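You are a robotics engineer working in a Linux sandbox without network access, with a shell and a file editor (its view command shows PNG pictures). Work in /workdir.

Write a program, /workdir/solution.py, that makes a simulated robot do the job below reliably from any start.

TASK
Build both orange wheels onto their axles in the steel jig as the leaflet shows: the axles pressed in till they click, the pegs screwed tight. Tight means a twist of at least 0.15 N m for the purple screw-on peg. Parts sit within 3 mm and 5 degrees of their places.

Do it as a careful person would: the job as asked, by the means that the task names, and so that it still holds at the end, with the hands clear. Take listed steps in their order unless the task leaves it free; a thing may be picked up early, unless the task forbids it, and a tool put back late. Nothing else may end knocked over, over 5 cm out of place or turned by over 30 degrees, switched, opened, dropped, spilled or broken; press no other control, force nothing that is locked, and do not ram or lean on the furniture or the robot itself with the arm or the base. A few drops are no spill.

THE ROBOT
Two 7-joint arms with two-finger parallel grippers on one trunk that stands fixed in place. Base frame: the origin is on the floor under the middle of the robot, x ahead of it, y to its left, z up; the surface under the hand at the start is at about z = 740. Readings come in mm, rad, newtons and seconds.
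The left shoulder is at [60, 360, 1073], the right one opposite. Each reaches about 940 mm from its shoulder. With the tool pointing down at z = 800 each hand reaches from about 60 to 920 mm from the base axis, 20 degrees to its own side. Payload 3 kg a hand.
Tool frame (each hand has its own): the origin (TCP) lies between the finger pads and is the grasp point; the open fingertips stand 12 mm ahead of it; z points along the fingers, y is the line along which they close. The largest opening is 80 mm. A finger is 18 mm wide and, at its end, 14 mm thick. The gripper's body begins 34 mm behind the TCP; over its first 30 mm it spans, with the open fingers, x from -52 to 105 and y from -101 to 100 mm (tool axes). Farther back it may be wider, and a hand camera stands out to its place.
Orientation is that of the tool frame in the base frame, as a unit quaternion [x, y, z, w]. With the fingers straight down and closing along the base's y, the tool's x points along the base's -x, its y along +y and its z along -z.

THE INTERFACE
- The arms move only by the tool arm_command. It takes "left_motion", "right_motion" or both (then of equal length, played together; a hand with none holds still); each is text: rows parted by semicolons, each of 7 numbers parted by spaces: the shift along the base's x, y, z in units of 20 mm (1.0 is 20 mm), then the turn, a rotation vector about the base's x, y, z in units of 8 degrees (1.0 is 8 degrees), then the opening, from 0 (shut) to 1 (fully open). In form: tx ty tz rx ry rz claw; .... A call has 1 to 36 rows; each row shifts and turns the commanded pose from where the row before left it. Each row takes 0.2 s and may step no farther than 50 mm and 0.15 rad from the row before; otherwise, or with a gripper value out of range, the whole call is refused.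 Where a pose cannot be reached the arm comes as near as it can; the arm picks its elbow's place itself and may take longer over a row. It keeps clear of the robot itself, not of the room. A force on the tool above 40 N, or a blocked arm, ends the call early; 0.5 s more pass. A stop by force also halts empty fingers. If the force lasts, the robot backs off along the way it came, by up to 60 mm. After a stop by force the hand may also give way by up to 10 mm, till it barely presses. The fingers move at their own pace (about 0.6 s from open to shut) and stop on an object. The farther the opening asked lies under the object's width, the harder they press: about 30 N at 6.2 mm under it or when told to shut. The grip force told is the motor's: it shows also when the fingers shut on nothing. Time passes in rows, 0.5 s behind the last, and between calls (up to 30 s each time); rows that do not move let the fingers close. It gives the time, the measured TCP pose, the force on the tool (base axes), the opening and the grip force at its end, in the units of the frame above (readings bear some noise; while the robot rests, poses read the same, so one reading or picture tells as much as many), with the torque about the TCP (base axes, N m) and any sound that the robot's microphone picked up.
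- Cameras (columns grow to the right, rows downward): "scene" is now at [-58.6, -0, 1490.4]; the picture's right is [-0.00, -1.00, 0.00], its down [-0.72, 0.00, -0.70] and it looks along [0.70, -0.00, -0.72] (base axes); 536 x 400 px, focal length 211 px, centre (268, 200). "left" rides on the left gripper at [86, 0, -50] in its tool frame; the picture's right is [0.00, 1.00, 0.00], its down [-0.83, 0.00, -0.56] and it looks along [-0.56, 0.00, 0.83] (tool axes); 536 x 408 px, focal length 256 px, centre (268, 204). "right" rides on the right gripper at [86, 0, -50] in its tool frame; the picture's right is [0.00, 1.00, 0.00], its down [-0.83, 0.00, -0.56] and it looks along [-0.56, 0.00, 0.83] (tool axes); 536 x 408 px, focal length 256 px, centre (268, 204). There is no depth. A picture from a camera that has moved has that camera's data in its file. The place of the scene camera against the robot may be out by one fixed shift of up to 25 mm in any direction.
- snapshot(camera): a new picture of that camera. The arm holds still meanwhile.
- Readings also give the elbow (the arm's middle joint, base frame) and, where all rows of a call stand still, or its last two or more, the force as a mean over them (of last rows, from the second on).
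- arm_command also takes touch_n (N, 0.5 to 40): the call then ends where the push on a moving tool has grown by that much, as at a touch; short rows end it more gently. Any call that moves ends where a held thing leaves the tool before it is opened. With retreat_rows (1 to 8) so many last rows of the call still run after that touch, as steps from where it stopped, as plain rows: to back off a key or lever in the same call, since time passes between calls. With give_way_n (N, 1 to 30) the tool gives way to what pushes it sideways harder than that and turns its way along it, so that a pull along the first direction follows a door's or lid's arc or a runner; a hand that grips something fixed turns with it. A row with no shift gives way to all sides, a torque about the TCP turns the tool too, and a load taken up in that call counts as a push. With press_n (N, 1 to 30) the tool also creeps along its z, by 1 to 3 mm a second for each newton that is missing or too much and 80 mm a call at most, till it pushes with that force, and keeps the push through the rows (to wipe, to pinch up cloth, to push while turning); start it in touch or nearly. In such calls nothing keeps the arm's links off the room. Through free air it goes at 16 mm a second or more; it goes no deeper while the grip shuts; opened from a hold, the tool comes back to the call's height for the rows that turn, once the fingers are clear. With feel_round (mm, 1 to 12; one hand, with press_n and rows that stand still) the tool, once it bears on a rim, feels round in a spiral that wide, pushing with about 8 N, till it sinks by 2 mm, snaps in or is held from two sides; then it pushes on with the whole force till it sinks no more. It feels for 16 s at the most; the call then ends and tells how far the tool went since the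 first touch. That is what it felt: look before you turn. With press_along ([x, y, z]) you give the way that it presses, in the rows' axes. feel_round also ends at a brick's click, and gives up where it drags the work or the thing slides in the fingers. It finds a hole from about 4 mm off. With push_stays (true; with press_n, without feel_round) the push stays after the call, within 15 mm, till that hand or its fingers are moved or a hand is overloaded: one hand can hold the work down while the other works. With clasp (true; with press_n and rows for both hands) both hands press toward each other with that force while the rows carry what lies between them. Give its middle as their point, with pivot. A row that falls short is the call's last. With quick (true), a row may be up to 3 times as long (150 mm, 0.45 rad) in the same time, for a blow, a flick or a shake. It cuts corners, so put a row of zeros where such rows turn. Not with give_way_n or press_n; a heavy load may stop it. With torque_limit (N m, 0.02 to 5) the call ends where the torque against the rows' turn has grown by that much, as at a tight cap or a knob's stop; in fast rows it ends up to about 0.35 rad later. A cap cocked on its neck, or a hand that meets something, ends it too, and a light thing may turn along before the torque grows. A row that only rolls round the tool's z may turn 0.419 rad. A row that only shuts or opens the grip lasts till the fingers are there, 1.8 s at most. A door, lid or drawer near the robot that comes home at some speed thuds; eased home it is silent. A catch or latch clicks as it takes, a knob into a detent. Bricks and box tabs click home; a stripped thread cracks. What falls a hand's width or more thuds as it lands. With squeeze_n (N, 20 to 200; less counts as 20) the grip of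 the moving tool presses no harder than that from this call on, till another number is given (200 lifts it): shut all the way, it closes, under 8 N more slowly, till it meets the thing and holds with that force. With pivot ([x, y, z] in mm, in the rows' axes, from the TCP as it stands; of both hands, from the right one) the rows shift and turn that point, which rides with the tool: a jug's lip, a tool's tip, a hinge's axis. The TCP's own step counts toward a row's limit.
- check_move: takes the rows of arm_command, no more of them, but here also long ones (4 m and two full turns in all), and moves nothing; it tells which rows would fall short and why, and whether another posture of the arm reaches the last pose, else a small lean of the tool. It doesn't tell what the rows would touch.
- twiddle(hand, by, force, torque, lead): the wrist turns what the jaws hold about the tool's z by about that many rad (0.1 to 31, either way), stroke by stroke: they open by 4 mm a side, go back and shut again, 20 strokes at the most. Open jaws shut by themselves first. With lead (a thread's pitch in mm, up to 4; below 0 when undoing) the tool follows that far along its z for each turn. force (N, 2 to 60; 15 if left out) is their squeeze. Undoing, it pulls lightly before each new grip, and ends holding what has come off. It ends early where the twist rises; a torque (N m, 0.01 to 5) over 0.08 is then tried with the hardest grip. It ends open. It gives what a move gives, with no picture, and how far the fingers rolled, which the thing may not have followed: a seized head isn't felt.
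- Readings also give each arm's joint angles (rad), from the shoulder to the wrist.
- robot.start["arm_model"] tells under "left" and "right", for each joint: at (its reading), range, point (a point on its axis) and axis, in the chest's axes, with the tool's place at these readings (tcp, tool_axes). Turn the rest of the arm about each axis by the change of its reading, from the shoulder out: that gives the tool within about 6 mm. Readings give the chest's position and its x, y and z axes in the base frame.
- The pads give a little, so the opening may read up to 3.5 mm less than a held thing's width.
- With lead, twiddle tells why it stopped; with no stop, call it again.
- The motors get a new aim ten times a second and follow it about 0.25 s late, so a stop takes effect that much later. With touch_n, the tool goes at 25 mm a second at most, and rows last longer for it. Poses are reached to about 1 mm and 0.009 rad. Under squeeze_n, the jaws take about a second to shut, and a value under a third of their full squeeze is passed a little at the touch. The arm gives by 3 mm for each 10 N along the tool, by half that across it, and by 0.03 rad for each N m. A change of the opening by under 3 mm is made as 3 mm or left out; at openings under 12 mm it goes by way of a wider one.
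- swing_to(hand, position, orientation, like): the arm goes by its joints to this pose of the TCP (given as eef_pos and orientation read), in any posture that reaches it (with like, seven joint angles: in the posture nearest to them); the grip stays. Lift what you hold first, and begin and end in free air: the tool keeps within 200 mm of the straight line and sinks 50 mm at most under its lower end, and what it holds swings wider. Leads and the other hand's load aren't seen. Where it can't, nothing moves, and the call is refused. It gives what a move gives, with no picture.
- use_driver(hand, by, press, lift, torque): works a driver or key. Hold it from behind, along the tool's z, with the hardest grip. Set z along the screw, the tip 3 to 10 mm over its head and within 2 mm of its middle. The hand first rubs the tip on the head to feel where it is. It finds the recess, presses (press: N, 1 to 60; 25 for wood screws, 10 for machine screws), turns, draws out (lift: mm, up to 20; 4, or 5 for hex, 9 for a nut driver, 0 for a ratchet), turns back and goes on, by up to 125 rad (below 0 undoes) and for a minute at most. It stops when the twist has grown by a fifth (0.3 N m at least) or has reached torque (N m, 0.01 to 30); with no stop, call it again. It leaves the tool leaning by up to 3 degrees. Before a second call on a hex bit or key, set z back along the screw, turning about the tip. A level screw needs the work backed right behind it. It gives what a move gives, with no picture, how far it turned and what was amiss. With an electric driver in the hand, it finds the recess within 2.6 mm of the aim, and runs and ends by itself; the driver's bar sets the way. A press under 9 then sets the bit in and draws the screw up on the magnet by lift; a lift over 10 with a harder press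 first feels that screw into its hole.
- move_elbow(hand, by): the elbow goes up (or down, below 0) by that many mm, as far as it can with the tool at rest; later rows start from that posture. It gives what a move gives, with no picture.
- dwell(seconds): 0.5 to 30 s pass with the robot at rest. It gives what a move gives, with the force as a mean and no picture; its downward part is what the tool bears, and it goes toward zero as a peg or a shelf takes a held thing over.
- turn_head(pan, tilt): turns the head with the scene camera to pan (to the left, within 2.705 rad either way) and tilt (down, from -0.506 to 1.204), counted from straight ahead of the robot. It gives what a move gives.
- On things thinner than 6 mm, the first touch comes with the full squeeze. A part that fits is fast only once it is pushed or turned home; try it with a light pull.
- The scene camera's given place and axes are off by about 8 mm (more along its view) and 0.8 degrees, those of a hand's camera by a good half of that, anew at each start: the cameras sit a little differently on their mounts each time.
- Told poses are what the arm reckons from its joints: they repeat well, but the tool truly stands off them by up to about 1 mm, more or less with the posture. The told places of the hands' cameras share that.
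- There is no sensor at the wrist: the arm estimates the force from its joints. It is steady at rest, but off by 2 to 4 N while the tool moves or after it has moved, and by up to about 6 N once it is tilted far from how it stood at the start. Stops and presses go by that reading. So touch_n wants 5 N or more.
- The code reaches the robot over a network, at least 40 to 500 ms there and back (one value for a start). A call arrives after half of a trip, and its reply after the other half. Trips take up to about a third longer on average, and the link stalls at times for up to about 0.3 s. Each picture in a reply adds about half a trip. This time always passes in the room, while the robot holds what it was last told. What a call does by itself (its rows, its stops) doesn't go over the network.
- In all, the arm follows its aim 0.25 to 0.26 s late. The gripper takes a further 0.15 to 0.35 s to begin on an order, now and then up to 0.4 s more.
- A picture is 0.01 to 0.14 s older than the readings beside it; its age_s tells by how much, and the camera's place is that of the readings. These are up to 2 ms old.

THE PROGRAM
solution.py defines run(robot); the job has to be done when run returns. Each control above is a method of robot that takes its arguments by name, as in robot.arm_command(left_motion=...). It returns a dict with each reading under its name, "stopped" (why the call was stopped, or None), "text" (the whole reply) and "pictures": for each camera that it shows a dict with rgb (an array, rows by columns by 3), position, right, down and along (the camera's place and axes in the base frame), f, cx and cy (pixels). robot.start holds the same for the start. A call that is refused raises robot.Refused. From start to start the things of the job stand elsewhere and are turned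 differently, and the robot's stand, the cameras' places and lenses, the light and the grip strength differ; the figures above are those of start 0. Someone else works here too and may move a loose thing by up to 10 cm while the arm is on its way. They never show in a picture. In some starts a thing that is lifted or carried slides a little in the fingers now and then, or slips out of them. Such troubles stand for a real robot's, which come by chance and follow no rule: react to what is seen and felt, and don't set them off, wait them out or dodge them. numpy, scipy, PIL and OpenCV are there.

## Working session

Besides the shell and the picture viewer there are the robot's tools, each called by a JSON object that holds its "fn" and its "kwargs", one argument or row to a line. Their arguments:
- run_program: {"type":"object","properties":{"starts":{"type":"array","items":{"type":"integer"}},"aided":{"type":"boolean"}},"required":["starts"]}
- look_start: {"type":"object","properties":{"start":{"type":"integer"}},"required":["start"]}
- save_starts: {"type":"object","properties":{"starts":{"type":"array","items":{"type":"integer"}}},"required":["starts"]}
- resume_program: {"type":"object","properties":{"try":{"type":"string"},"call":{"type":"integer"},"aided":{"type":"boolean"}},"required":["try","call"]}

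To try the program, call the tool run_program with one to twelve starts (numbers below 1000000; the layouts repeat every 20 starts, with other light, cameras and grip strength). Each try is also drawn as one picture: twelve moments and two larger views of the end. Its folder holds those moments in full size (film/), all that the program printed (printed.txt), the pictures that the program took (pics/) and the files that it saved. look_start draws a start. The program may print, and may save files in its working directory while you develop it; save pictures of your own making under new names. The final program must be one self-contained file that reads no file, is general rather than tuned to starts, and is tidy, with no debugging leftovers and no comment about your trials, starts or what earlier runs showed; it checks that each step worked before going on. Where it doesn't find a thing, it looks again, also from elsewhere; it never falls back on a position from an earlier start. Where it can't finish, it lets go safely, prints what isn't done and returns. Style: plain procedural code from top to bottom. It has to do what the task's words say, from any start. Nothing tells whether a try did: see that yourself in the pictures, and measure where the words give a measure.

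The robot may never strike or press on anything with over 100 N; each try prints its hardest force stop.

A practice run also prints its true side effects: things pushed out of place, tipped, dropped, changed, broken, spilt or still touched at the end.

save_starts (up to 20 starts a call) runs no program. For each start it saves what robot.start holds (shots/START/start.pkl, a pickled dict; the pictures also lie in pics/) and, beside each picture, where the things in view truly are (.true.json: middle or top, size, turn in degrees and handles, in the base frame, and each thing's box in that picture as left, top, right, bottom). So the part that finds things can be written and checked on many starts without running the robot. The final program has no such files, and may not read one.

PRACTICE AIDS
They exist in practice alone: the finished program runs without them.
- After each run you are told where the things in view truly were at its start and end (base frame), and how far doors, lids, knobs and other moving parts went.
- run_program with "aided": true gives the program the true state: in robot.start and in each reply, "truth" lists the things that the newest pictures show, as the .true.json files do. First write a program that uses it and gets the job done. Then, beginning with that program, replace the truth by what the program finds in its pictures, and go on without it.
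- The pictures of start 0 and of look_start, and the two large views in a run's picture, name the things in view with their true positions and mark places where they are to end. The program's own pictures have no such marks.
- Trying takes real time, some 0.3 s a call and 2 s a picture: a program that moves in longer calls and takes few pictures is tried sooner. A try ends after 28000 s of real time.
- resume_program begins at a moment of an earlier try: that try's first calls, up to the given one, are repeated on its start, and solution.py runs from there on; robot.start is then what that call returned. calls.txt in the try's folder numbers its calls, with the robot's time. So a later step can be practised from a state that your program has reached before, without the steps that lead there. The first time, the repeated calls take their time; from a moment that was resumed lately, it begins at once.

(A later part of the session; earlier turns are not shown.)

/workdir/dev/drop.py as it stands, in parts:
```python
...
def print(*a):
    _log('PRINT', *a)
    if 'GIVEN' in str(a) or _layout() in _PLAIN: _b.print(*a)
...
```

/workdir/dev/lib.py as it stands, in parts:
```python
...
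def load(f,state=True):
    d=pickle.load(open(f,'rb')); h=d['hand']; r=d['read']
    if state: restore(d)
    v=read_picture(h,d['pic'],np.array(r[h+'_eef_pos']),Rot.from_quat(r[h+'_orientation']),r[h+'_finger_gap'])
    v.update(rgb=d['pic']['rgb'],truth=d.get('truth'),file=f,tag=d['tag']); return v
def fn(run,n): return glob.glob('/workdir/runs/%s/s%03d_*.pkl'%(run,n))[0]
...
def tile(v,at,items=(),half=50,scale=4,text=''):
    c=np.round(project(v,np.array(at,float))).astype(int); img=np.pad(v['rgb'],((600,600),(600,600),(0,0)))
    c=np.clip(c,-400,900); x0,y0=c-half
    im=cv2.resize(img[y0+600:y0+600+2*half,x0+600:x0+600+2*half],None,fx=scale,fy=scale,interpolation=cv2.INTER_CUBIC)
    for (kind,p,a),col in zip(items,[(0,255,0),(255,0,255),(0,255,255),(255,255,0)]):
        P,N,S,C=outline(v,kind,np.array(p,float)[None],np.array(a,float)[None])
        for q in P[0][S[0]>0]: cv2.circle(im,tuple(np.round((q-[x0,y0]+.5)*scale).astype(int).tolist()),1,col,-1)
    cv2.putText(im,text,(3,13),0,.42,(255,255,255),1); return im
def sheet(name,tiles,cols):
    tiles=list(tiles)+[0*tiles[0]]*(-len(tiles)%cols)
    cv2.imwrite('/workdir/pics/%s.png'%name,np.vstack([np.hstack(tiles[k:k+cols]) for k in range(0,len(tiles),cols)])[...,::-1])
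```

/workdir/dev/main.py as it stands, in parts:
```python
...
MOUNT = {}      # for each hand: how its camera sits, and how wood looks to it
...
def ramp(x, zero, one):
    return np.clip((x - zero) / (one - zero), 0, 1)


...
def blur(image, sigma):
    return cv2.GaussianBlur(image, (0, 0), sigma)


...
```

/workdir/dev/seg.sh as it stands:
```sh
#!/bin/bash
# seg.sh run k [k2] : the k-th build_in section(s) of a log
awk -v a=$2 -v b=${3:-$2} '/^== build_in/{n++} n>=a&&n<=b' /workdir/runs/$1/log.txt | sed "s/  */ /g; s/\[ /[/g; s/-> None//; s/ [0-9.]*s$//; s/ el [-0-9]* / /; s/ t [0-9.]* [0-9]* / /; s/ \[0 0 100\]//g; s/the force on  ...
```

{"fn": "run_program", "kwargs": {
  "starts": [59,46,57,47,48,50,51,54,56,58,60,61],
  "aided": true
}}

```text
start 59: the program ran to its end; ended at 909 s after 553 calls; force stops 0; side effects: none; picture: runs/012_start59/film.png
truly, at the start (base frame, mm): short gold spacer middle [596.0, 131.0, 764.0], turned -90.0 degrees; blue wheel bearing middle [521.0, 131.0, 763.0], turned -90.0 degrees; short gold spacer middle [596.0, -259.0, 764.0], turned -90.0 degrees; blue wheel bearing middle [521.0, 201.0, 763.0], turned -90.0 degrees; silver core tube middle [521.0, 271.0, 765.0], turned -90.0 degrees; orange scooter wheel middle [696.0, 216.0, 774.0], turned -90.0 degrees; long red spacer middle [596.0, 201.0, 767.0], turned -90.0 degrees; blue wheel bearing middle [521.0, -259.0, 763.0], turned -90.0 degrees; long red spacer middle [596.0, -329.0, 767.0], turned -90.0 degrees; blue wheel bearing middle [521.0, -329.0, 763.0], turned -90.0 degrees; silver core tube middle [521.0, -399.0, 765.0], turned -90.0 degrees; orange scooter wheel middle [696.0, -344.0, 774.0], turned -90.0 degrees; silver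 short axle middle [701.0, -224.0, 782.0], turned -90.0 degrees; purple screw-on peg middle [628.0, 355.0, 757.0], turned 177.0 degrees; black long axle middle [701.0, 96.0, 788.0], turned -90.0 degrees; purple screw-on peg middle [581.0, -441.0, 775.0], turned 93.0 degrees
truly, at the end (base frame, mm): short gold spacer middle [596.0, -259.0, 764.0], turned -90.0 degrees; orange scooter wheel middle [696.0, 216.0, 774.0], turned -90.0 degrees; long red spacer middle [566.0, -134.0, 829.0], turned -90.0 degrees; blue wheel bearing middle [566.0, -134.0, 818.0], turned -89.0 degrees; orange scooter wheel middle [566.0, -134.0, 810.0], turned -90.0 degrees; silver short axle middle [701.0, -224.0, 782.0], turned -89.0 degrees; purple screw-on peg middle [628.0, 355.0, 757.0], turned 177.0 degrees; black long axle middle [566.0, -134.0, 811.0], turned -97.0 degrees; purple screw-on peg middle [566.0, -134.0, 867.0], turned 109.0 degrees; teal t-shirt middle [726.0, -588.0, 775.0], its own corners (two of the hem, then the upper outer ends) [[731.0, -507.0, 742.0], [749.0, -583.0, 741.0], [628.0, -604.0, 741.0], [799.0, -527.0, 743.0]], the middle of its top edge [674.0, -680.0, 742.0], 17% lying open; steel wheel jig middle [566.0, -64.0, 767.0], turned -90.0 degrees; wheel board middle [616.0, -64.0, 754.0], turned -90.0 degrees
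GIVEN UP the silver axle does not get onto the silver axle

start 46: the program ran to its end; ended at 748 s after 417 calls; force stops 0; side effects: none; picture: runs/012_start46/film.png
truly, at the start (base frame, mm): short gold spacer middle [596.0, 281.0, 764.0], turned -90.0 degrees; blue wheel bearing middle [521.0, 281.0, 763.0], turned -90.0 degrees; short gold spacer middle [596.0, -109.0, 764.0], turned -90.0 degrees; blue wheel bearing middle [521.0, 351.0, 763.0], turned -90.0 degrees; silver core tube middle [521.0, 421.0, 765.0], turned -90.0 degrees; orange scooter wheel middle [696.0, 366.0, 774.0], turned -90.0 degrees; long red spacer middle [596.0, 351.0, 767.0], turned -90.0 degrees; blue wheel bearing middle [521.0, -109.0, 763.0], turned -90.0 degrees; long red spacer middle [596.0, -179.0, 767.0], turned -90.0 degrees; blue wheel bearing middle [521.0, -179.0, 763.0], turned -90.0 degrees; silver core tube middle [521.0, -249.0, 765.0], turned -90.0 degrees; orange scooter wheel middle [696.0, -194.0, 774.0], turned -90.0 degrees; silver short axle middle [701.0, -74.0, 782.0], turned -90.0 degrees; purple screw-on peg middle [658.0, 196.0, 775.0], turned -83.0 degrees; black long axle middle [701.0, 246.0, 788.0], turned -90.0 degrees; purple screw-on peg middle [641.0, -338.0, 757.0], turned -176.0 degrees
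truly, at the end (base frame, mm): blue wheel bearing middle [566.0, 156.0, 812.0], turned -94.0 degrees; orange scooter wheel middle [565.0, 156.0, 804.0], turned -90.0 degrees; long red spacer middle [566.0, 16.0, 829.0], turned -90.0 degrees; blue wheel bearing middle [566.0, 16.0, 818.0], turned -91.0 degrees; orange scooter wheel middle [566.0, 16.0, 810.0], turned -90.0 degrees; purple screw-on peg middle [566.0, 156.0, 855.0], turned -77.0 degrees; black long axle middle [566.0, 16.0, 811.0], turned -102.0 degrees; purple screw-on peg middle [566.0, 16.0, 867.0], turned -159.0 degrees; teal t-shirt middle [726.0, -438.0, 775.0], its own corners (two of the hem, then the upper outer ends) [[731.0, -357.0, 742.0], [749.0, -433.0, 741.0], [628.0, -454.0, 741.0], [799.0, -377.0, 743.0]], the middle of its top edge [674.0, -530.0, 742.0], 17% lying open; steel wheel jig middle [566.0, 86.0, 767.0], turned -90.0 degrees; wheel board middle [616.0, 86.0, 754.0], turned -90.0 degrees

start 57: the program ran to its end; ended at 584 s after 351 calls; force stops 3, the hardest at 41 N; side effects: none; picture: runs/012_start57/film.png
truly, at the start (base frame, mm): short gold spacer middle [696.0, 131.0, 764.0], turned -90.0 degrees; blue wheel bearing middle [621.0, 131.0, 763.0], turned -90.0 degrees; short gold spacer middle [696.0, -259.0, 764.0], turned -90.0 degrees; blue wheel bearing middle [621.0, 201.0, 763.0], turned -90.0 degrees; silver core tube middle [621.0, 271.0, 765.0], turned -90.0 degrees; orange scooter wheel middle [796.0, 216.0, 774.0], turned -90.0 degrees; long red spacer middle [696.0, 201.0, 767.0], turned -90.0 degrees; blue wheel bearing middle [621.0, -259.0, 763.0], turned -90.0 degrees; long red spacer middle [696.0, -329.0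, 767.0], turned -90.0 degrees; blue wheel bearing middle [621.0, -329.0, 763.0], turned -90.0 degrees; silver core tube middle [621.0, -399.0, 765.0], turned -90.0 degrees; orange scooter wheel middle [796.0, -344.0, 774.0], turned -90.0 degrees; silver short axle middle [801.0, -224.0, 782.0], turned -90.0 degrees; purple screw-on peg middle [615.0, 363.0, 757.0], turned 5.0 degrees; black long axle middle [801.0, 96.0, 788.0], turned -90.0 degrees; purple screw-on peg middle [719.0, -443.0, 775.0], turned -94.0 degrees
truly, at the end (base frame, mm): blue wheel bearing middle [639.0, 77.0, 760.0], turned 131.0 degrees; short gold spacer middle [696.0, -259.0, 764.0], turned -90.0 degrees; orange scooter wheel middle [659.0, 22.0, 802.0], turned -90.0 degrees; long red spacer middle [696.0, 201.0, 767.0], turned -90.0 degrees; blue wheel bearing middle [621.0, -259.0, 763.0], turned -90.0 degrees; blue wheel bearing middle [621.0, -329.0, 763.0], turned -90.0 degrees; silver core tube middle [621.0, -399.0, 765.0], turned -90.0 degrees; orange scooter wheel middle [796.0, -344.0, 774.0], turned -90.0 degrees; silver short axle middle [658.0, 23.0, 800.0], turned -98.0 degrees; purple screw-on peg middle [615.0, 363.0, 757.0], turned 5.0 degrees; black long axle middle [666.0, -135.0, 811.0], turned -93.0 degrees; purple screw-on peg middle [719.0, -443.0, 775.0], turned -94.0 degrees; teal t-shirt middle [826.0, -588.0, 775.0], its own corners (two of the hem, then the upper outer ends) [[831.0, -507.0, 742.0], [849.0, -583.0, 741.0], [728.0, -604.0, 741.0], [899.0, -527.0, 743.0]], the middle of its top edge [774.0, -680.0, 742.0], 17% lying open; steel wheel jig middle [666.0, -65.0, 767.0], turned -90.0 degrees; wheel board middle [716.0, -64.0, 754.0], turned -90.0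 degrees
GIVEN UP the red spacer does not get onto the black axle
GIVEN UP the bearing does not get onto the silver axle

start 47: the program ran to its end; ended at 828 s after 442 calls; force stops 0; side effects: none; picture: runs/012_start47/film.png
truly, at the start (base frame, mm): short gold spacer middle [696.0, 231.0, 764.0], turned -90.0 degrees; blue wheel bearing middle [621.0, 231.0, 763.0], turned -90.0 degrees; short gold spacer middle [696.0, -159.0, 764.0], turned -90.0 degrees; blue wheel bearing middle [621.0, 301.0, 763.0], turned -90.0 degrees; silver core tube middle [621.0, 371.0, 765.0], turned -90.0 degrees; orange scooter wheel middle [796.0, 316.0, 774.0], turned -90.0 degrees; long red spacer middle [696.0, 301.0, 767.0], turned -90.0 degrees; blue wheel bearing middle [621.0, -159.0, 763.0], turned -90.0 degrees; long red spacer middle [696.0, -229.0, 767.0], turned -90.0 degrees; blue wheel bearing middle [621.0, -229.0, 763.0], turned -90.0 degrees; silver core tube middle [621.0, -299.0, 765.0], turned -90.0 degrees; orange scooter wheel middle [796.0, -244.0, 774.0], turned -90.0 degrees; silver short axle middle [801.0, -124.0, 782.0], turned -90.0 degrees; purple screw-on peg middle [665.0, 395.0, 775.0], turned 16.0 degrees; black long axle middle [801.0, 196.0, 788.0], turned -90.0 degrees; purple screw-on peg middle [671.0, -299.0, 775.0], turned -56.0 degrees
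truly, at the end (base frame, mm): short gold spacer middle [696.0, -159.0, 764.0], turned -90.0 degrees; orange scooter wheel middle [796.0, 316.0, 774.0], turned -90.0 degrees; long red spacer middle [666.0, -34.0, 829.0], turned -90.0 degrees; blue wheel bearing middle [666.0, -34.0, 818.0], turned -91.0 degrees; orange scooter wheel middle [666.0, -34.0, 810.0], turned -86.0 degrees; silver short axle middle [754.0, -46.0, 782.0], turned -89.0 degrees; purple screw-on peg middle [665.0, 395.0, 775.0], turned 16.0 degrees; black long axle middle [666.0, -34.0, 811.0], turned -88.0 degrees; purple screw-on peg middle [666.0, -34.0, 867.0], turned -56.0 degrees; teal t-shirt middle [826.0, -488.0, 775.0], its own corners (two of the hem, then the upper outer ends) [[831.0, -407.0, 742.0], [849.0, -483.0, 741.0], [728.0, -504.0, 741.0], [899.0, -427.0, 743.0]], the middle of its top edge [774.0, -580.0, 742.0], 17% lying open; steel wheel jig middle [666.0, 36.0, 767.0], turned -90.0 degrees; wheel board middle [716.0, 36.0, 754.0], turned -90.0 degrees
GIVEN UP the silver axle does not get onto the silver axle

start 48: the program ran to its end; ended at 832 s after 279 calls; force stops 0; side effects: none; picture: runs/012_start48/film.png
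truly, at the start (base frame, mm): short gold spacer middle [696.0, 281.0, 764.0], turned -90.0 degrees; blue wheel bearing middle [621.0, 281.0, 763.0], turned -90.0 degrees; short gold spacer middle [696.0, -109.0, 764.0], turned -90.0 degrees; blue wheel bearing middle [621.0, 351.0, 763.0], turned -90.0 degrees; silver core tube middle [621.0, 421.0, 765.0], turned -90.0 degrees; orange scooter wheel middle [796.0, 366.0, 774.0], turned -90.0 degrees; long red spacer middle [696.0, 351.0, 767.0], turned -90.0 degrees; blue wheel bearing middle [621.0, -109.0, 763.0], turned -90.0 degrees; long red spacer middle [696.0, -179.0, 767.0], turned -90.0 degrees; blue wheel bearing middle [621.0, -179.0, 763.0], turned -90.0 degrees; silver core tube middle [621.0, -249.0, 765.0], turned -90.0 degrees; orange scooter wheel middle [796.0, -194.0, 774.0], turned -90.0 degrees; silver short axle middle [801.0, -74.0, 782.0], turned -90.0 degrees; purple screw-on peg middle [675.0, 433.0, 775.0], turned 95.0 degrees; black long axle middle [801.0, 246.0, 788.0], turned -90.0 degrees; purple screw-on peg middle [822.0, -290.0, 775.0], turned -73.0 degrees
truly, at the end (base frame, mm): orange scooter wheel middle [666.0, 156.0, 804.0], turned -92.0 degrees; long red spacer middle [667.0, 16.0, 829.0], turned -91.0 degrees; blue wheel bearing middle [667.0, 16.0, 818.0], turned -90.0 degrees; orange scooter wheel middle [667.0, 16.0, 810.0], turned -90.0 degrees; purple screw-on peg middle [666.0, 156.0, 848.0], turned 63.0 degrees; black long axle middle [666.0, 16.0, 811.0], turned -84.0 degrees; purple screw-on peg middle [666.0, 16.0, 860.0], turned -109.0 degrees; teal t-shirt middle [826.0, -438.0, 775.0], its own corners (two of the hem, then the upper outer ends)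 [[831.0, -357.0, 742.0], [849.0, -433.0, 741.0], [728.0, -454.0, 741.0], [899.0, -377.0, 743.0]], the middle of its top edge [774.0, -530.0, 742.0], 17% lying open; steel wheel jig middle [666.0, 86.0, 767.0], turned -90.0 degrees; wheel board middle [716.0, 86.0, 754.0], turned -90.0 degrees
Both wheels are built, the axles have clicked in and the pegs are tight.

start 50: the program ran to its end; ended at 514 s after 257 calls; force stops 26, the hardest at 46 N; side effects: none; picture: runs/012_start50/film.png
truly, at the start (base frame, mm): short gold spacer middle [596.0, 131.0, 764.0], turned -90.0 degrees; blue wheel bearing middle [521.0, 131.0, 763.0], turned -90.0 degrees; short gold spacer middle [596.0, -259.0, 764.0], turned -90.0 degrees; blue wheel bearing middle [521.0, 201.0, 763.0], turned -90.0 degrees; silver core tube middle [521.0, 271.0, 765.0], turned -90.0 degrees; orange scooter wheel middle [696.0, 216.0, 774.0], turned -90.0 degrees; long red spacer middle [596.0, 201.0, 767.0], turned -90.0 degrees; blue wheel bearing middle [521.0, -259.0, 763.0], turned -90.0 degrees; long red spacer middle [596.0, -329.0, 767.0], turned -90.0 degrees; blue wheel bearing middle [521.0, -329.0, 763.0], turned -90.0 degrees; silver core tube middle [521.0, -399.0, 765.0], turned -90.0 degrees; orange scooter wheel middle [696.0, -344.0, 774.0], turned -90.0 degrees; silver short axle middle [701.0, -224.0, 782.0], turned -90.0 degrees; purple screw-on peg middle [576.0, 266.0, 775.0], turned 142.0 degrees; black long axle middle [701.0, 96.0, 788.0], turned -90.0 degrees; purple screw-on peg middle [571.0, -420.0, 775.0], turned 124.0 degrees
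truly, at the end (base frame, mm): short gold spacer middle [596.0, -259.0, 764.0], turned -90.0 degrees; orange scooter wheel middle [696.0, 216.0, 774.0], turned -90.0 degrees; long red spacer middle [566.0, -134.0, 829.0], turned -66.0 degrees; blue wheel bearing middle [566.0, -134.0, 818.0], turned -89.0 degrees; orange scooter wheel middle [566.0, -135.0, 810.0], turned -91.0 degrees; silver short axle middle [701.0, -224.0, 782.0], turned -104.0 degrees; purple screw-on peg middle [576.0, 266.0, 775.0], turned 142.0 degrees; black long axle middle [566.0, -134.0, 811.0], turned -93.0 degrees; purple screw-on peg middle [566.0, -134.0, 867.0], turned 123.0 degrees; teal t-shirt middle [726.0, -588.0, 775.0], its own corners (two of the hem, then the upper outer ends) [[731.0, -507.0, 742.0], [749.0, -583.0, 741.0], [628.0, -604.0, 741.0], [799.0, -527.0, 743.0]], the middle of its top edge [674.0, -680.0, 742.0], 17% lying open; steel wheel jig middle [566.0, -64.0, 767.0], turned -90.0 degrees; wheel board middle [616.0, -64.0, 754.0], turned -90.0 degrees
GIVEN UP the silver axle does not get onto the silver axle

start 51: the program ran to its end; ended at 815 s after 381 calls; force stops 0; side effects: none; picture: runs/012_start51/film.png
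truly, at the start (base frame, mm): short gold spacer middle [596.0, 131.0, 764.0], turned -90.0 degrees; blue wheel bearing middle [521.0, 131.0, 763.0], turned -90.0 degrees; short gold spacer middle [596.0, -259.0, 764.0], turned -90.0 degrees; blue wheel bearing middle [521.0, 201.0, 763.0], turned -90.0 degrees; silver core tube middle [521.0, 271.0, 765.0], turned -90.0 degrees; orange scooter wheel middle [696.0, 216.0, 774.0], turned -90.0 degrees; long red spacer middle [596.0, 201.0, 767.0], turned -90.0 degrees; blue wheel bearing middle [521.0, -259.0, 763.0], turned -90.0 degrees; long red spacer middle [596.0, -329.0, 767.0], turned -90.0 degrees; blue wheel bearing middle [521.0, -329.0, 763.0], turned -90.0 degrees; silver core tube middle [521.0, -399.0, 765.0], turned -90.0 degrees; orange scooter wheel middle [696.0, -344.0, 774.0], turned -90.0 degrees; silver short axle middle [701.0, -224.0, 782.0], turned -90.0 degrees; purple screw-on peg middle [514.0, 310.0, 775.0], turned -162.0 degrees; black long axle middle [701.0, 96.0, 788.0], turned -90.0 degrees; purple screw-on peg middle [674.0, -442.0, 775.0], turned 123.0 degrees
truly, at the end (base frame, mm): orange scooter wheel middle [566.0, 5.0, 804.0], turned -91.0 degrees; orange scooter wheel middle [566.0, -134.0, 810.0], turned -90.0 degrees; purple screw-on peg middle [580.0, 100.0, 769.0], turned -112.0 degrees; purple screw-on peg middle [566.0, -134.0, 867.0], turned 139.0 degrees; teal t-shirt middle [726.0, -588.0, 775.0], its own corners (two of the hem, then the upper outer ends) [[731.0, -507.0, 742.0], [749.0, -583.0, 741.0], [628.0, -604.0, 741.0], [799.0, -527.0, 743.0]], the middle of its top edge [674.0, -680.0, 742.0], 17% lying open; steel wheel jig middle [566.0, -64.0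, 767.0], turned -90.0 degrees; wheel board middle [616.0, -64.0, 754.0], turned -90.0 degrees
GIVEN UP the peg is not to be seen

start 54: the program ran to its end; ended at 590 s after 277 calls; force stops 0; side effects: none; picture: runs/012_start54/film.png
truly, at the start (base frame, mm): short gold spacer middle [696.0, 131.0, 764.0], turned -90.0 degrees; blue wheel bearing middle [621.0, 131.0, 763.0], turned -90.0 degrees; short gold spacer middle [696.0, -259.0, 764.0], turned -90.0 degrees; blue wheel bearing middle [621.0, 201.0, 763.0], turned -90.0 degrees; silver core tube middle [621.0, 271.0, 765.0], turned -90.0 degrees; orange scooter wheel middle [796.0, 216.0, 774.0], turned -90.0 degrees; long red spacer middle [696.0, 201.0, 767.0], turned -90.0 degrees; blue wheel bearing middle [621.0, -259.0, 763.0], turned -90.0 degrees; long red spacer middle [696.0, -329.0, 767.0], turned -90.0 degrees; blue wheel bearing middle [621.0, -329.0, 763.0], turned -90.0 degrees; silver core tube middle [621.0, -399.0, 765.0], turned -90.0 degrees; orange scooter wheel middle [796.0, -344.0, 774.0], turned -90.0 degrees; silver short axle middle [801.0, -224.0, 782.0], turned -90.0 degrees; purple screw-on peg middle [675.0, 292.0, 775.0], turned 142.0 degrees; black long axle middle [801.0, 96.0, 788.0], turned -90.0 degrees; purple screw-on peg middle [698.0, -375.0, 775.0], turned 66.0 degrees
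truly, at the end (base frame, mm): short gold spacer middle [696.0, 131.0, 764.0], turned -90.0 degrees; short gold spacer middle [696.0, -259.0, 764.0], turned -90.0 degrees; orange scooter wheel middle [796.0, 216.0, 774.0], turned -90.0 degrees; long red spacer middle [696.0, 201.0, 767.0], turned -90.0 degrees; blue wheel bearing middle [639.0, -212.0, 759.0], turned -87.0 degrees; orange scooter wheel middle [667.0, -133.0, 811.0], turned -88.0 degrees; silver short axle middle [777.0, -183.0, 782.0], turned -90.0 degrees; purple screw-on peg middle [675.0, 292.0, 775.0], turned 142.0 degrees; purple screw-on peg middle [698.0, -375.0, 775.0], turned 66.0 degrees; teal t-shirt middle [826.0, -588.0, 775.0], its own corners (two of the hem, then the upper outer ends) [[831.0, -507.0, 742.0], [849.0, -583.0, 741.0], [728.0, -604.0, 741.0], [899.0, -527.0, 743.0]], the middle of its top edge [774.0, -680.0, 742.0], 17% lying open; steel wheel jig middle [666.0, -64.0, 767.0], turned -90.0 degrees; wheel board middle [716.0, -64.0, 754.0], turned -90.0 degrees
GIVEN UP the silver axle does not get onto the silver axle
GIVEN UP the bearing is not to be seen

start 56: the program ran to its end; ended at 746 s after 265 calls; force stops 0; side effects: none; picture: runs/012_start56/film.png
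truly, at the start (base frame, mm): short gold spacer middle [596.0, 231.0, 764.0], turned -90.0 degrees; blue wheel bearing middle [521.0, 231.0, 763.0], turned -90.0 degrees; short gold spacer middle [596.0, -159.0, 764.0], turned -90.0 degrees; blue wheel bearing middle [521.0, 301.0, 763.0], turned -90.0 degrees; silver core tube middle [521.0, 371.0, 765.0], turned -90.0 degrees; orange scooter wheel middle [696.0, 316.0, 774.0], turned -90.0 degrees; long red spacer middle [596.0, 301.0, 767.0], turned -90.0 degrees; blue wheel bearing middle [521.0, -159.0, 763.0], turned -90.0 degrees; long red spacer middle [596.0, -229.0, 767.0], turned -90.0 degrees; blue wheel bearing middle [521.0, -229.0, 763.0], turned -90.0 degrees; silver core tube middle [521.0, -299.0, 765.0], turned -90.0 degrees; orange scooter wheel middle [696.0, -244.0, 774.0], turned -90.0 degrees; silver short axle middle [701.0, -124.0, 782.0], turned -90.0 degrees; purple screw-on peg middle [468.0, 306.0, 775.0], turned -144.0 degrees; black long axle middle [701.0, 196.0, 788.0], turned -90.0 degrees; purple screw-on peg middle [575.0, -308.0, 775.0], turned 99.0 degrees
truly, at the end (base frame, mm): orange scooter wheel middle [566.0, 106.0, 804.0], turned -90.0 degrees; long red spacer middle [566.0, -34.0, 829.0], turned -90.0 degrees; blue wheel bearing middle [566.0, -34.0, 818.0], turned -91.0 degrees; orange scooter wheel middle [566.0, -34.0, 810.0], turned -90.0 degrees; purple screw-on peg middle [566.0, 106.0, 848.0], turned -177.0 degrees; black long axle middle [566.0, -34.0, 811.0], turned -89.0 degrees; purple screw-on peg middle [566.0, -34.0, 860.0], turned 64.0 degrees; teal t-shirt middle [726.0, -488.0, 775.0], its own corners (two of the hem, then the upper outer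 ends) [[731.0, -407.0, 742.0], [749.0, -483.0, 741.0], [628.0, -504.0, 741.0], [799.0, -427.0, 743.0]], the middle of its top edge [674.0, -580.0, 742.0], 17% lying open; steel wheel jig middle [566.0, 36.0, 767.0], turned -90.0 degrees; wheel board middle [616.0, 36.0, 754.0], turned -90.0 degrees
Both wheels are built, the axles have clicked in and the pegs are tight.

start 58: the program ran to its end; ended at 559 s after 320 calls; force stops 0; side effects: none; picture: runs/012_start58/film.png
truly, at the start (base frame, mm): short gold spacer middle [596.0, 131.0, 764.0], turned -90.0 degrees; blue wheel bearing middle [521.0, 131.0, 763.0], turned -90.0 degrees; short gold spacer middle [596.0, -259.0, 764.0], turned -90.0 degrees; blue wheel bearing middle [521.0, 201.0, 763.0], turned -90.0 degrees; silver core tube middle [521.0, 271.0, 765.0], turned -90.0 degrees; orange scooter wheel middle [696.0, 216.0, 774.0], turned -90.0 degrees; long red spacer middle [596.0, 201.0, 767.0], turned -90.0 degrees; blue wheel bearing middle [521.0, -259.0, 763.0], turned -90.0 degrees; long red spacer middle [596.0, -329.0, 767.0], turned -90.0 degrees; blue wheel bearing middle [521.0, -329.0, 763.0], turned -90.0 degrees; silver core tube middle [521.0, -399.0, 765.0], turned -90.0 degrees; orange scooter wheel middle [696.0, -344.0, 774.0], turned -90.0 degrees; silver short axle middle [701.0, -224.0, 782.0], turned -90.0 degrees; purple screw-on peg middle [644.0, 58.0, 775.0], turned -95.0 degrees; black long axle middle [701.0, 96.0, 788.0], turned -90.0 degrees; purple screw-on peg middle [576.0, -387.0, 775.0], turned 103.0 degrees
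truly, at the end (base frame, mm): blue wheel bearing middle [566.0, 6.0, 812.0], turned -89.0 degrees; orange scooter wheel middle [566.0, 6.0, 804.0], turned -90.0 degrees; long red spacer middle [566.0, -134.0, 829.0], turned -90.0 degrees; blue wheel bearing middle [566.0, -134.0, 818.0], turned -93.0 degrees; orange scooter wheel middle [566.0, -134.0, 810.0], turned -90.0 degrees; purple screw-on peg middle [566.0, 6.0, 855.0], turned -95.0 degrees; black long axle middle [566.0, -134.0, 811.0], turned -94.0 degrees; purple screw-on peg middle [566.0, -134.0, 867.0], turned 104.0 degrees; teal t-shirt middle [726.0, -588.0, 775.0], its own corners (two of the hem, then the upper outer ends) [[731.0, -507.0, 742.0], [749.0, -583.0, 741.0], [628.0, -604.0, 741.0], [799.0, -527.0, 743.0]], the middle of its top edge [674.0, -680.0, 742.0], 17% lying open; steel wheel jig middle [566.0, -64.0, 767.0], turned -90.0 degrees; wheel board middle [616.0, -64.0, 754.0], turned -90.0 degrees

start 60: the program ran to its end; ended at 765 s after 271 calls; force stops 0; side effects: none; picture: runs/012_start60/film.png
truly, at the start (base frame, mm): short gold spacer middle [596.0, 231.0, 764.0], turned -90.0 degrees; blue wheel bearing middle [521.0, 231.0, 763.0], turned -90.0 degrees; short gold spacer middle [596.0, -159.0, 764.0], turned -90.0 degrees; blue wheel bearing middle [521.0, 301.0, 763.0], turned -90.0 degrees; silver core tube middle [521.0, 371.0, 765.0], turned -90.0 degrees; orange scooter wheel middle [696.0, 316.0, 774.0], turned -90.0 degrees; long red spacer middle [596.0, 301.0, 767.0], turned -90.0 degrees; blue wheel bearing middle [521.0, -159.0, 763.0], turned -90.0 degrees; long red spacer middle [596.0, -229.0, 767.0], turned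 -90.0 degrees; blue wheel bearing middle [521.0, -229.0, 763.0], turned -90.0 degrees; silver core tube middle [521.0, -299.0, 765.0], turned -90.0 degrees; orange scooter wheel middle [696.0, -244.0, 774.0], turned -90.0 degrees; silver short axle middle [701.0, -124.0, 782.0], turned -90.0 degrees; purple screw-on peg middle [683.0, 411.0, 775.0], turned 31.0 degrees; black long axle middle [701.0, 196.0, 788.0], turned -90.0 degrees; purple screw-on peg middle [579.0, -314.0, 775.0], turned 171.0 degrees
truly, at the end (base frame, mm): orange scooter wheel middle [565.0, 106.0, 804.0], turned -90.0 degrees; long red spacer middle [566.0, -34.0, 829.0], turned -90.0 degrees; blue wheel bearing middle [566.0, -34.0, 818.0], turned -91.0 degrees; orange scooter wheel middle [566.0, -34.0, 810.0], turned -90.0 degrees; purple screw-on peg middle [566.0, 106.0, 848.0], turned -19.0 degrees; black long axle middle [566.0, -34.0, 811.0], turned -89.0 degrees; purple screw-on peg middle [566.0, -34.0, 860.0], turned 135.0 degrees; teal t-shirt middle [726.0, -488.0, 775.0], its own corners (two of the hem, then the upper outer ends) [[731.0, -407.0, 742.0], [749.0, -483.0, 741.0], [628.0, -504.0, 741.0], [799.0, -427.0, 743.0]], the middle of its top edge [674.0, -580.0, 742.0], 17% lying open; steel wheel jig middle [566.0, 36.0, 767.0], turned -90.0 degrees; wheel board middle [616.0, 36.0, 754.0], turned -90.0 degrees
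Both wheels are built, the axles have clicked in and the pegs are tight.

start 61: the program ran to its end; ended at 797 s after 269 calls; force stops 0; side effects: none; picture: runs/012_start61/film.png
truly, at the start (base frame, mm): short gold spacer middle [646.0, 231.0, 764.0], turned -90.0 degrees; blue wheel bearing middle [571.0, 231.0, 763.0], turned -90.0 degrees; short gold spacer middle [646.0, -159.0, 764.0], turned -90.0 degrees; blue wheel bearing middle [571.0, 301.0, 763.0], turned -90.0 degrees; silver core tube middle [571.0, 371.0, 765.0], turned -90.0 degrees; orange scooter wheel middle [746.0, 316.0, 774.0], turned -90.0 degrees; long red spacer middle [646.0, 301.0, 767.0], turned -90.0 degrees; blue wheel bearing middle [571.0, -159.0, 763.0], turned -90.0 degrees; long red spacer middle [646.0, -229.0, 767.0], turned -90.0 degrees; blue wheel bearing middle [571.0, -229.0, 763.0], turned -90.0 degrees; silver core tube middle [571.0, -299.0, 765.0], turned -90.0 degrees; orange scooter wheel middle [746.0, -244.0, 774.0], turned -90.0 degrees; silver short axle middle [751.0, -124.0, 782.0], turned -90.0 degrees; purple screw-on peg middle [588.0, 409.0, 775.0], turned -175.0 degrees; black long axle middle [751.0, 196.0, 788.0], turned -90.0 degrees; purple screw-on peg middle [634.0, -342.0, 775.0], turned 150.0 degrees
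truly, at the end (base frame, mm): orange scooter wheel middle [615.0, 106.0, 804.0], turned -90.0 degrees; long red spacer middle [616.0, -34.0, 829.0], turned -85.0 degrees; blue wheel bearing middle [616.0, -34.0, 818.0], turned -89.0 degrees; orange scooter wheel middle [615.0, -34.0, 810.0], turned -90.0 degrees; purple screw-on peg middle [615.0, 106.0, 848.0], turned 136.0 degrees; black long axle middle [616.0, -34.0, 811.0], turned -89.0 degrees; purple screw-on peg middle [616.0, -34.0, 860.0], turned 148.0 degrees; teal t-shirt middle [776.0, -488.0, 775.0], its own corners (two of the hem, then the upper outer ends) [[781.0, -407.0, 742.0], [799.0, -483.0, 741.0], [678.0, -504.0, 741.0], [849.0, -427.0, 743.0]], the middle of its top edge [724.0, -580.0, 742.0], 17% lying open; steel wheel jig middle [615.0, 36.0, 767.0], turned -90.0 degrees; wheel board middle [666.0, 36.0, 754.0], turned -90.0 degrees
Both wheels are built, the axles have clicked in and the pegs are tight.
```

```bash
cd /workdir/runs; grep -c TORQUE 012*/log.txt | tr '\n' ' '; cat > ../dev/ev.py <<'E'
import re,sys,glob
for f in sorted(sum([glob.glob('/workdir/runs/%s*/log.txt'%a) for a in sys.argv[1:]],[])):
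    run=f.split('/')[-2]; secs=open(f).read().split('\n== build_in ')[1:]
    for k,s in enumerate(secs,1):
        P=[p.split(': ')[-1] for p in re.findall(r'PRINT (.*)',s) if 'Both' not in p and 'dropped' not in p]
        if not P: continue
        ab={'it slipped':'SLIP','it is not where':'notthere','the fingers':'nogrip','something':'inway','the arm':'noreach','it does not keep':'restless','it does not go':'notgoon','GIVEN':'GIVENUP'}
        P=[next((v for a,v in ab.items() if p.startswith(a)),p.replace('FORCED ','F:').split(' ')[-1] if 'FORCED' in p else p) for p in P]
        o=[]
        for p in P:
            if o and o[-1][0]==p: o[-1][1]+=1
            else: o.append([p,1])
        kind=re.match(r'.*> (.*) [\d.]+\)',s)[1]; V=[int(v) for v in re.findall(r'\bv(\d+)',s)] or [0]
        T=re.findall(r'TRUE \[([^]]*)\] tilt (\d+)',s.split('PRINT',1)[1]); T=[' '.join(a.replace('. ',' ').split())+'/'+b for a,b in T]
        print(run[-2:],k,kind,'v%d-%d'%(min(V),max(V)),' '.join(p+('x%d'%n if n>1 else '') for p,n in o),'| at',T[:1],'setdown',s.count('== set_down'))
E
echo; python ../dev/ev.py 012
```

```text
012_start46/log.txt:0 012_start47/log.txt:0 012_start48/log.txt:0 012_start50/log.txt:0 012_start51/log.txt:0 012_start54/log.txt:0 012_start56/log.txt:0 012_start57/log.txt:0 012_start58/log.txt:0 012_start59/log.txt:0 012_start60/log.txt:0 012_start61/log.txt:0 
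46 2 black axle v15-32 0.0 SLIP | at ['701 246 788.5/0'] setdown 2
46 4 red spacer v36-41 0.15 | at ['590 -138 759.5/0'] setdown 0
46 6 bearing v46-53 0.0 | at ['521 -179 763.5/0'] setdown 0
46 7 core tube v55-60 0.0 | at ['520 421 765./4'] setdown 0
46 8 core tube v62-67 0.0 | at ['520 -249 765./5'] setdown 0
46 9 wheel v69-74 0.55 | at ['612 255 772./10'] setdown 0
46 11 bearing v79-84 0.15 | at ['529 258 755.5/0'] setdown 0
46 14 red spacer v92-97 0.0 | at ['596 350 767.5/0'] setdown 0
46 16 peg v104-117 0.0 | at ['340 19 763./0'] setdown 2
47 1 silver axle v13-131 0.3 restless inway restless inwayx7 restlessx2 inway GIVENUP | at ['754 -46 782.5/0'] setdown 0
47 2 black axle v132-137 0.0 | at ['801 197 788.5/0'] setdown 0
47 4 bearing v141-149 0.55 inway | at ['648 -109 760.5/32'] setdown 0
47 5 core tube v151-156 0.0 | at ['622 -299 765./3'] setdown 0
47 6 wheel v158-163 0.0 | at ['796 -244 774./0'] setdown 0
50 1 silver axle v13-16 0.0 noreachx13 GIVENUP | at ['701 -224 782.5/0'] setdown 0
50 2 black axle v30-35 0.0 | at ['701 97 788.5/0'] setdown 0
50 6 wheel v45-50 0.15 | at ['672 -305 772.5/10'] setdown 0
50 8 red spacer v56-63 0.0 | at ['595 201 767.5/0'] setdown 0
50 9 peg v65-72 0.0 | at ['572 -420 775./0'] setdown 0
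51 9 wheel v35-40 0.55 | at ['623 93 772.5/11'] setdown 0
51 13 gold spacer v51-58 0.0 | at ['596 -259 764.5/0'] setdown 0
51 15 peg v63-113 0.55 inwayx6 nogrip GIVENUP | at ['580 100 768.5/90'] setdown 0
54 1 silver axle v13-18 0.15 noreachx13 GIVENUP | at ['777 -184 782.5/0'] setdown 0
54 6 wheel v36-41 0.0 | at ['796 -344 774./0'] setdown 0
54 7 bearing v43-89 0.3 inwayx5 nogrip notthere GIVENUP | at ['639 -212 759./23'] setdown 0
57 2 black axle v15-21 0.0 | at ['801 96 788.5/0'] setdown 0
57 4 red spacer v26-48 SLIP GIVENUP | at ['706 -318 760./90'] setdown 7
57 5 bearing v49-54 0.15 | at ['631 159 755.5/0'] setdown 0
57 6 core tube v56-61 0.3 | at ['635 185 757./0'] setdown 0
57 7 wheel v63-68 SLIP | at ['795 216 774./0'] setdown 0
57 8 bearing v70-110 0.55 inwayx13 GIVENUP | at ['639 78 760./154'] setdown 0
58 2 black axle v15-20 0.0 | at ['701 96 788.5/0'] setdown 0
58 4 red spacer v24-31 0.0 | at ['596 -329 767.5/0'] setdown 0
58 5 bearing v33-38 0.0 | at ['521 201 763.5/0'] setdown 0
58 8 core tube v46-51 0.0 | at ['522 -399 765./2'] setdown 0
58 9 wheel v53-58 0.0 | at ['697 216 774./0'] setdown 0
59 1 silver axle v13-208 0.0 restlessx13 GIVENUP | at ['701 -224 782.5/0'] setdown 0
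59 6 wheel v220-225 0.0 | at ['696 -344 774./0'] setdown 0
59 9 peg v233-240 0.0 | at ['580 -441 775./0'] setdown 0
```

```bash
cd /workdir/dev; ./seg.sh 012_start57 4 | sed -n 9,62p | grep -v "^[0-9]* . \[.*g \(69\|70\|44\|45\)\.[0-9] *$" | sed 's/(v[0-9 v]*) <[^>]*>)//; s/ e \[[^]]*\]//'
```

```text
 # pick_up (right <red spacer [695.9 -328.4 766.7]> <black [666.3 -134. ]>)  [-0.4 0. 2.2] -0.1 deg
88 r [691.3 -300.2 874.4] F [0.9, -0.5, 0.0] g 0.0 foot [691.6 -300.4 864.7] the held thing left the tool; the commanded pose is now the 
PRINT The red spacer for the black axle: it slipped out of the fingers.
== seek (<red spacer [691.3 -300.2 874.4]>)
89 r [694.6 -315.3 885.9] F [0.9, -1.0, 0.7] g 80.0 
 # find_loose ( -> ([706.5 -316.9 759.9] [0.7 0.7 0.2] 1.19)
 # seek (<red spacer [691.3 -300.2 874.4]>)  <red spacer [706.5 -316.9 759.9] [67 71 21]>TRUE [706. -318. 760.] tilt 90
 # plan_grip (right <red spacer [706.5 -316.9 759.9] [67 71 21]> <black [666.3 -134. ]>) -> (0.07 0.28 0)
 # locate ( -> True <red spacer [706. -317.7 759.3] [72 70 3]> 1.05 TRUE [706. -318. 760.] tilt 90
95 r [706. -317.7 787.3] F [2.4, -1.9, 0.9] g 28.1 
 # is_still_there (v30 <red spacer [706. -317.7 759.3] [72 70 3]>) -> True
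97 r {touch_n: 6} [706. -317.7 766. ] F [0.6, -1.2, 0.1] g 28.1 
98 r [705.9 -317.7 766. ] F [1.0, -0.6, -0.1] g 15.1 
 # pick_up (right <red spacer [706.5 -316.9 759.9] [67 71 21]> <black [666.3 -134. ]>)  [1.8 -0. 6.5] -104.0 deg
== set_down (right)
99 r [435.5 -332.3 778.5] F [0.8, 0.4, -1.6] g 15.1 foot [431.2 -326. 771.8] 
100 r {touch_n: 5} [435.7 -331.9 754.3] F [1.1, -0.4, 1.3] g 15.1 foot [431.4 -325.6 747.6] TOUCH
101 r [435.7 -332. 754.3] F [1.4, -0.4, 1.2] g 40.0 
102 r [429.6 -323.6 797.6] F [1.2, 0.1, -0.8] g 40.0 
 # set_down (right) 
 # plan_grip (right <red spacer [435.6 -331.8 746.9] [56 -83 0]> <black [666.3 -134. ]>) -> (0.08 0.35 0)
 # locate ( -> True <red spacer [435.4 -331.6 747.3] [56 -83 1]> 1.28 TRUE [436. -332. 748.] tilt 90
107 r [436.1 -331.2 775.3] F [0.7, 0.7, -0.8] g 28.1 
 # is_still_there (v33 <red spacer [435.4 -331.6 747.3] [56 -83 1]>) -> True
109 r {touch_n: 6} [435.5 -330.7 754.7] F [2.3, -0.3, -1.2] g 28.1 
110 r [435.7 -331. 754.6] F [2.0, -0.8, -1.3] g 15.1 
 # pick_up (right <red spacer [435.6 -331.8 746.9] [56 -83 0]> <black [666.3 -134. ]>)  [2.1 -0. 7. ] -109.4 deg
== set_down (right)
111 r [472. -122.1 778.6] F [2.3, -0.7, -1.4] g 15.1 foot [465.8 -118.5 771.3] 
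112 r {touch_n: 5} [472.4 -122.8 754.4] F [0.9, 0.7, -1.3] g 15.1 foot [466.2 -119.2 747.1] TOUCH
113 r [472.4 -122.8 754.4] F [0.7, 0.4, -1.6] g 40.0 
114 r [459.5 -115.4 796.6] F [1.7, -0.8, 0.0] g 40.0 
 # set_down (right) 
 # plan_grip (right <red spacer [472.7 -122.9 746.9] [86 -50 0]> <black [666.3 -134. ]>) -> (0.52 0.35 0)
 # locate ( -> True <red spacer [473. -122.7 747.4] [87 -50 1]> 1.28 TRUE [473. -123. 748.] tilt 90
119 r [472.7 -122.5 775. ] F [1.5, 0.0, -1.1] g 28.1 
 # is_still_there (v36 <red spacer [473. -122.7 747.4] [87 -50 1]>) -> True
121 r {touch_n: 6} [472.9 -122.8 755. ] F [1.9, 0.6, 1.9] g 28.1 
122 r [473. -122.8 754.9] F [2.1, 0.4, 2.2] g 15.1 
 # pick_up (right <red spacer [472.7 -122.9 746.9] [86 -50 0]> <black [666.3 -134. ]>)  [2.6 0. 7. ] -109.4 deg
== set_down (right)
123 r [436.5 -332.5 779.3] F [2.4, -2.1, -0.4] g 15.1 foot [432.2 -326.1 771.8] 
124 r {touch_n: 5} [436.1 -332.1 754.6] F [1.0, -0.7, -0.8] g 15.1 foot [431.8 -325.7 747.1] TOUCH
125 r [436.1 -332.1 754.6] F [0.9, -0.6, -1.3] g 40.0 
126 r [428. -319.5 797.3] F [2.1, 0.6, -0.2] g 40.0 
 # set_down (right) 
 # plan_grip (right <red spacer [436. -331.9 746.9] [56 -83 0]> <black [666.3 -134. ]>) -> (0.07 0.35 0)
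```

```bash
cd /workdir/dev; export OMP_NUM_THREADS=1 OPENBLAS_NUM_THREADS=1; python - <<'E'
from lib import *
T=[]
for r,n,p in(('51',67,[580,100,768]),('51',68,[580,100,768]),('54',46,[639,-212,759]),('54',47,[639,-212,759]),('57',73,[639,78,760]),('47',144,[648,-109,760])):
    v=load(fn('012_start'+r,n)); T.append(tile(v,p,half=90,scale=2,text=r+v['tag']))
sheet('a1',T,3)
E
for a in "51 15" "54 7" "57 8"; do ./seg.sh 012_start$a | sed -n '10,$p' | grep -m9 "plan_grip\|touch_n\|locate\|40 N\|force" | sed 's/(v[0-9 v]*) <[^>]*>)//; s/plan_grip (\([a-z]*\) .*->/plan \1/' | cut -c1-130; echo; done
```

```text
 # plan left (1.37 0.21 0)
 # locate ( -> True <peg [580. 100.1 768.6] [93 -38 0]> 1.19 TRUE [580. 100. 768.5] tilt 90
260 l {touch_n: 6} [591.6 96. 803.2] e [0.5 0.4 34.6] F [-2.0, 0.9, 0.6] g 46.9 TOUCH
 # plan left (-0.46 -0.14 0)
 # locate ( -> True <peg [580.4 99.5 768.8] [93 -38 2]> 1.06 TRUE [580. 100. 768.5] tilt 90
267 l {touch_n: 6} [592.2 94.9 803. ] e [0.7 -0.1 34. ] F [0.7, 0.1, 1.4] g 46.7 TOUCH
 # plan left (1.37 -0.14 0)
 # locate ( -> True <peg [580.4 99.9 768.9] [93 -38 -2]> 1.16 TRUE [580. 100. 768.5] tilt 90
274 l {touch_n: 6} [591.5 95.6 799.3] e [-0. 0.2 30.6] F [0.3, 0.2, 1.0] g 46.9 TOUCH

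 # plan right (1.56 0.07 0)
 # locate ( -> True <bearing [639.4 -211.7 759.1] [-33 -26 91]> 1.22 TRUE [639. -212. 759.] tilt 23
175 r {touch_n: 6} [636.4 -215. 775.7] e [0.3 -0.7 7.4] F [0.2, 1.0, 0.4] g 34.1 TOUCH
 # plan right (5.22 0.00 0)
 # locate ( -> True <bearing [639. -211.5 759.5] [-36 -21 91]> 1.32 TRUE [639. -212. 759.] tilt 23
182 r {touch_n: 6} [634.9 -213.1 776.2] e [-0.7 0.4 8. ] F [0.9, 0.5, 3.3] g 34.1 TOUCH
 # plan right (0.51 0.00 0)
 # locate ( -> True <bearing [639.3 -211.1 758.5] [-35 -22 91]> 1.25 TRUE [639. -212. 759.] tilt 23
189 r {touch_n: 6} [636.4 -213.4 776.6] e [0.4 -0.2 9.4] F [0.4, 1.0, 0.2] g 33.9 TOUCH

 # plan left (4.26 0.42 0)
 # locate ( -> True <bearing [639.5 77.4 759.5] [-46 2 89]> 1.30 TRUE [639. 78. 760.] tilt 154
266 l {touch_n: 6} [636.1 80.4 799. ] e [2.2 2.8 28.7] F [-2.1, 1.0, 2.6] g 33.6 TOUCH heard=pop
 # plan left (1.12 -0.14 0)
 # locate ( -> True <bearing [639.7 77.4 760. ] [-53 -1 85]> 1.27 TRUE [639. 78. 760.] tilt 154
273 l {touch_n: 6} [636.3 83.1 793.5] e [2.2 5.8 24.5] F [-1.4, 1.9, 5.1] g 33.6 TOUCH
 # plan left (2.69 0.00 0)
 # locate ( -> True <bearing [639.4 77.4 759. ] [-44 3 90]> 1.27 TRUE [639. 77. 759.5] tilt 154
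278 l [635.4 84.6 800.6] e [0.2 6.9 13.8] F [-4.3, 4.2, 6.7] g 33.9 the force on the tool passed its limit at 41 N (the readings
```

View /workdir/pics/a1.png

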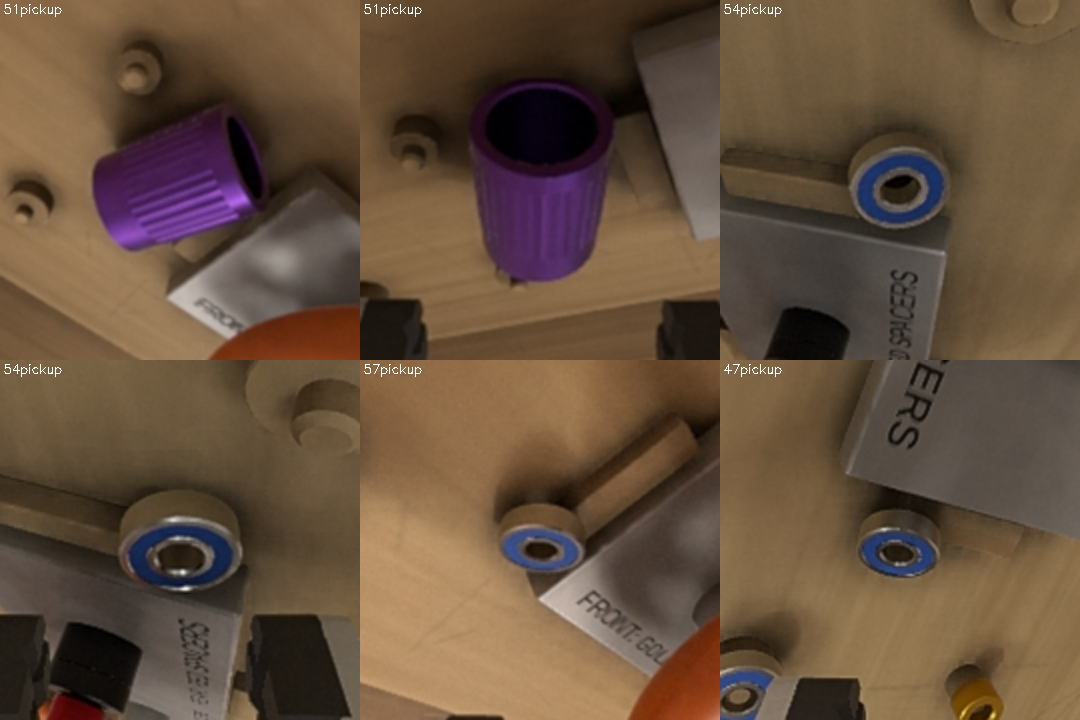

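```bash
cd /workdir/dev; export OMP_NUM_THREADS=1 OPENBLAS_NUM_THREADS=1; python - <<'E'
from lib import *
T=[];U=[]
for r,n,p in(('47',14,[754,-46,785]),('47',16,[754,-46,785]),('54',14,[777,-184,785]),('54',16,[777,-184,785]),('59',14,[701,-224,785]),('57',57,[635,185,757]),('57',59,[635,185,757])):
    v=load(fn('012_start'+r,n)); T.append(tile(v,p,half=45,scale=2,text=r+v['tag']))
    logs=np.log(blur(v['rgb'].astype(np.float32),.7)+12)-MOUNT[v['hand']]['wood']
    g=ramp(logs[...,2]-logs[...,0],.1,.6); v['rgb']=np.dstack([g*255]*3).astype(np.uint8); U.append(tile(v,p,half=45,scale=2))
sheet('a1',T+U,7)
E
for a in "50 1" "54 1" "47 1"; do ./seg.sh 012_start$a | sed -n '10,$p' | grep -m7 "find_loose\|touch_n\|locate\|40 N\|force" | sed 's/(v[0-9 v]*) <[^>]*>)//; s/plan_grip (\([a-z]*\) .*->/plan \1/' | cut -c1-130; echo; done
```

```text
 # find_loose ( -> ([753.1 -247.5 745.2] [0.9 -0.5 -0. ] 0.72)
 # find_loose ( -> ([786.6 -184.3 745.5] [-0.1 -1. -0. ] 0.63)
 # locate ( -> False <silver axle [786.6 -184.3 745.5] [-6 -100 -1]> 0.63 TRUE [701. -224. 782.5] tilt 0
42 r [790.8 -189.9 829.8] e [4.6 1.9 21.2] F [0.4, -1.9, -1.3] g 44.8 the force on the tool passed its limit at 40 N (the readings
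43 r [786.4 -192.9 842.6] e [0.2 -1.1 34. ] F [-2.0, -0.4, 0.8] g 44.8 the force on the tool passed its limit at 40 N (the reading
46 r [791.1 -191.7 839.7] e [4.9 0.1 30.6] F [-5.3, -1.9, 0.5] g 44.8 the force on the tool passed its limit at 45 N (the readings
47 r [784. -191.1 844.3] e [-2.2 0.7 35.2] F [-1.1, 0.1, -0.8] g 44.8 the force on the tool passed its limit at 40 N (the readings

 # find_loose ( -> ([792.2 -193.2 787.9] [-0.7 0.3 0.7] 0.54)
 # find_loose ( -> ([864.6 -191.2 745.7] [0.1 1. -0. ] 0.45)
 # locate ( -> False <silver axle [864.6 -191.2 745.7] [8 100 -1]> 0.46 TRUE [777. -184. 782.5] tilt 0
 # locate ( -> False <silver axle [862.8 -181.7 747. ] [0 100 4]> 0.56 TRUE [777. -184. 782.5] tilt 0

 # find_loose ( -> ([744.4 -192.7 799.1] [1. 0.2 -0. ] 0.86)
 # find_loose ( -> ([797.5 -274.3 777.4] [0.3 0.6 0.7] 0.62)
 # locate ( -> False <silver axle [797.5 -274.3 777.4] [27 63 73]> 0.66 TRUE [754. -46. 782.5] tilt 0
 # locate ( -> False <silver axle [798.5 -266.3 779.6] [33 49 81]> 0.34
 # locate ( -> True <silver axle [800.6 -267.3 780. ] [19 54 82]> 0.34 TRUE [754. -46. 782.5] tilt 0
 # find_loose ( -> ([760.6 -269.8 782.1] [-0. -0.2 1. ] 0.48)
 # locate ( -> False <silver axle [760.6 -269.8 782.1] [-2 -18 98]> 0.52
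```

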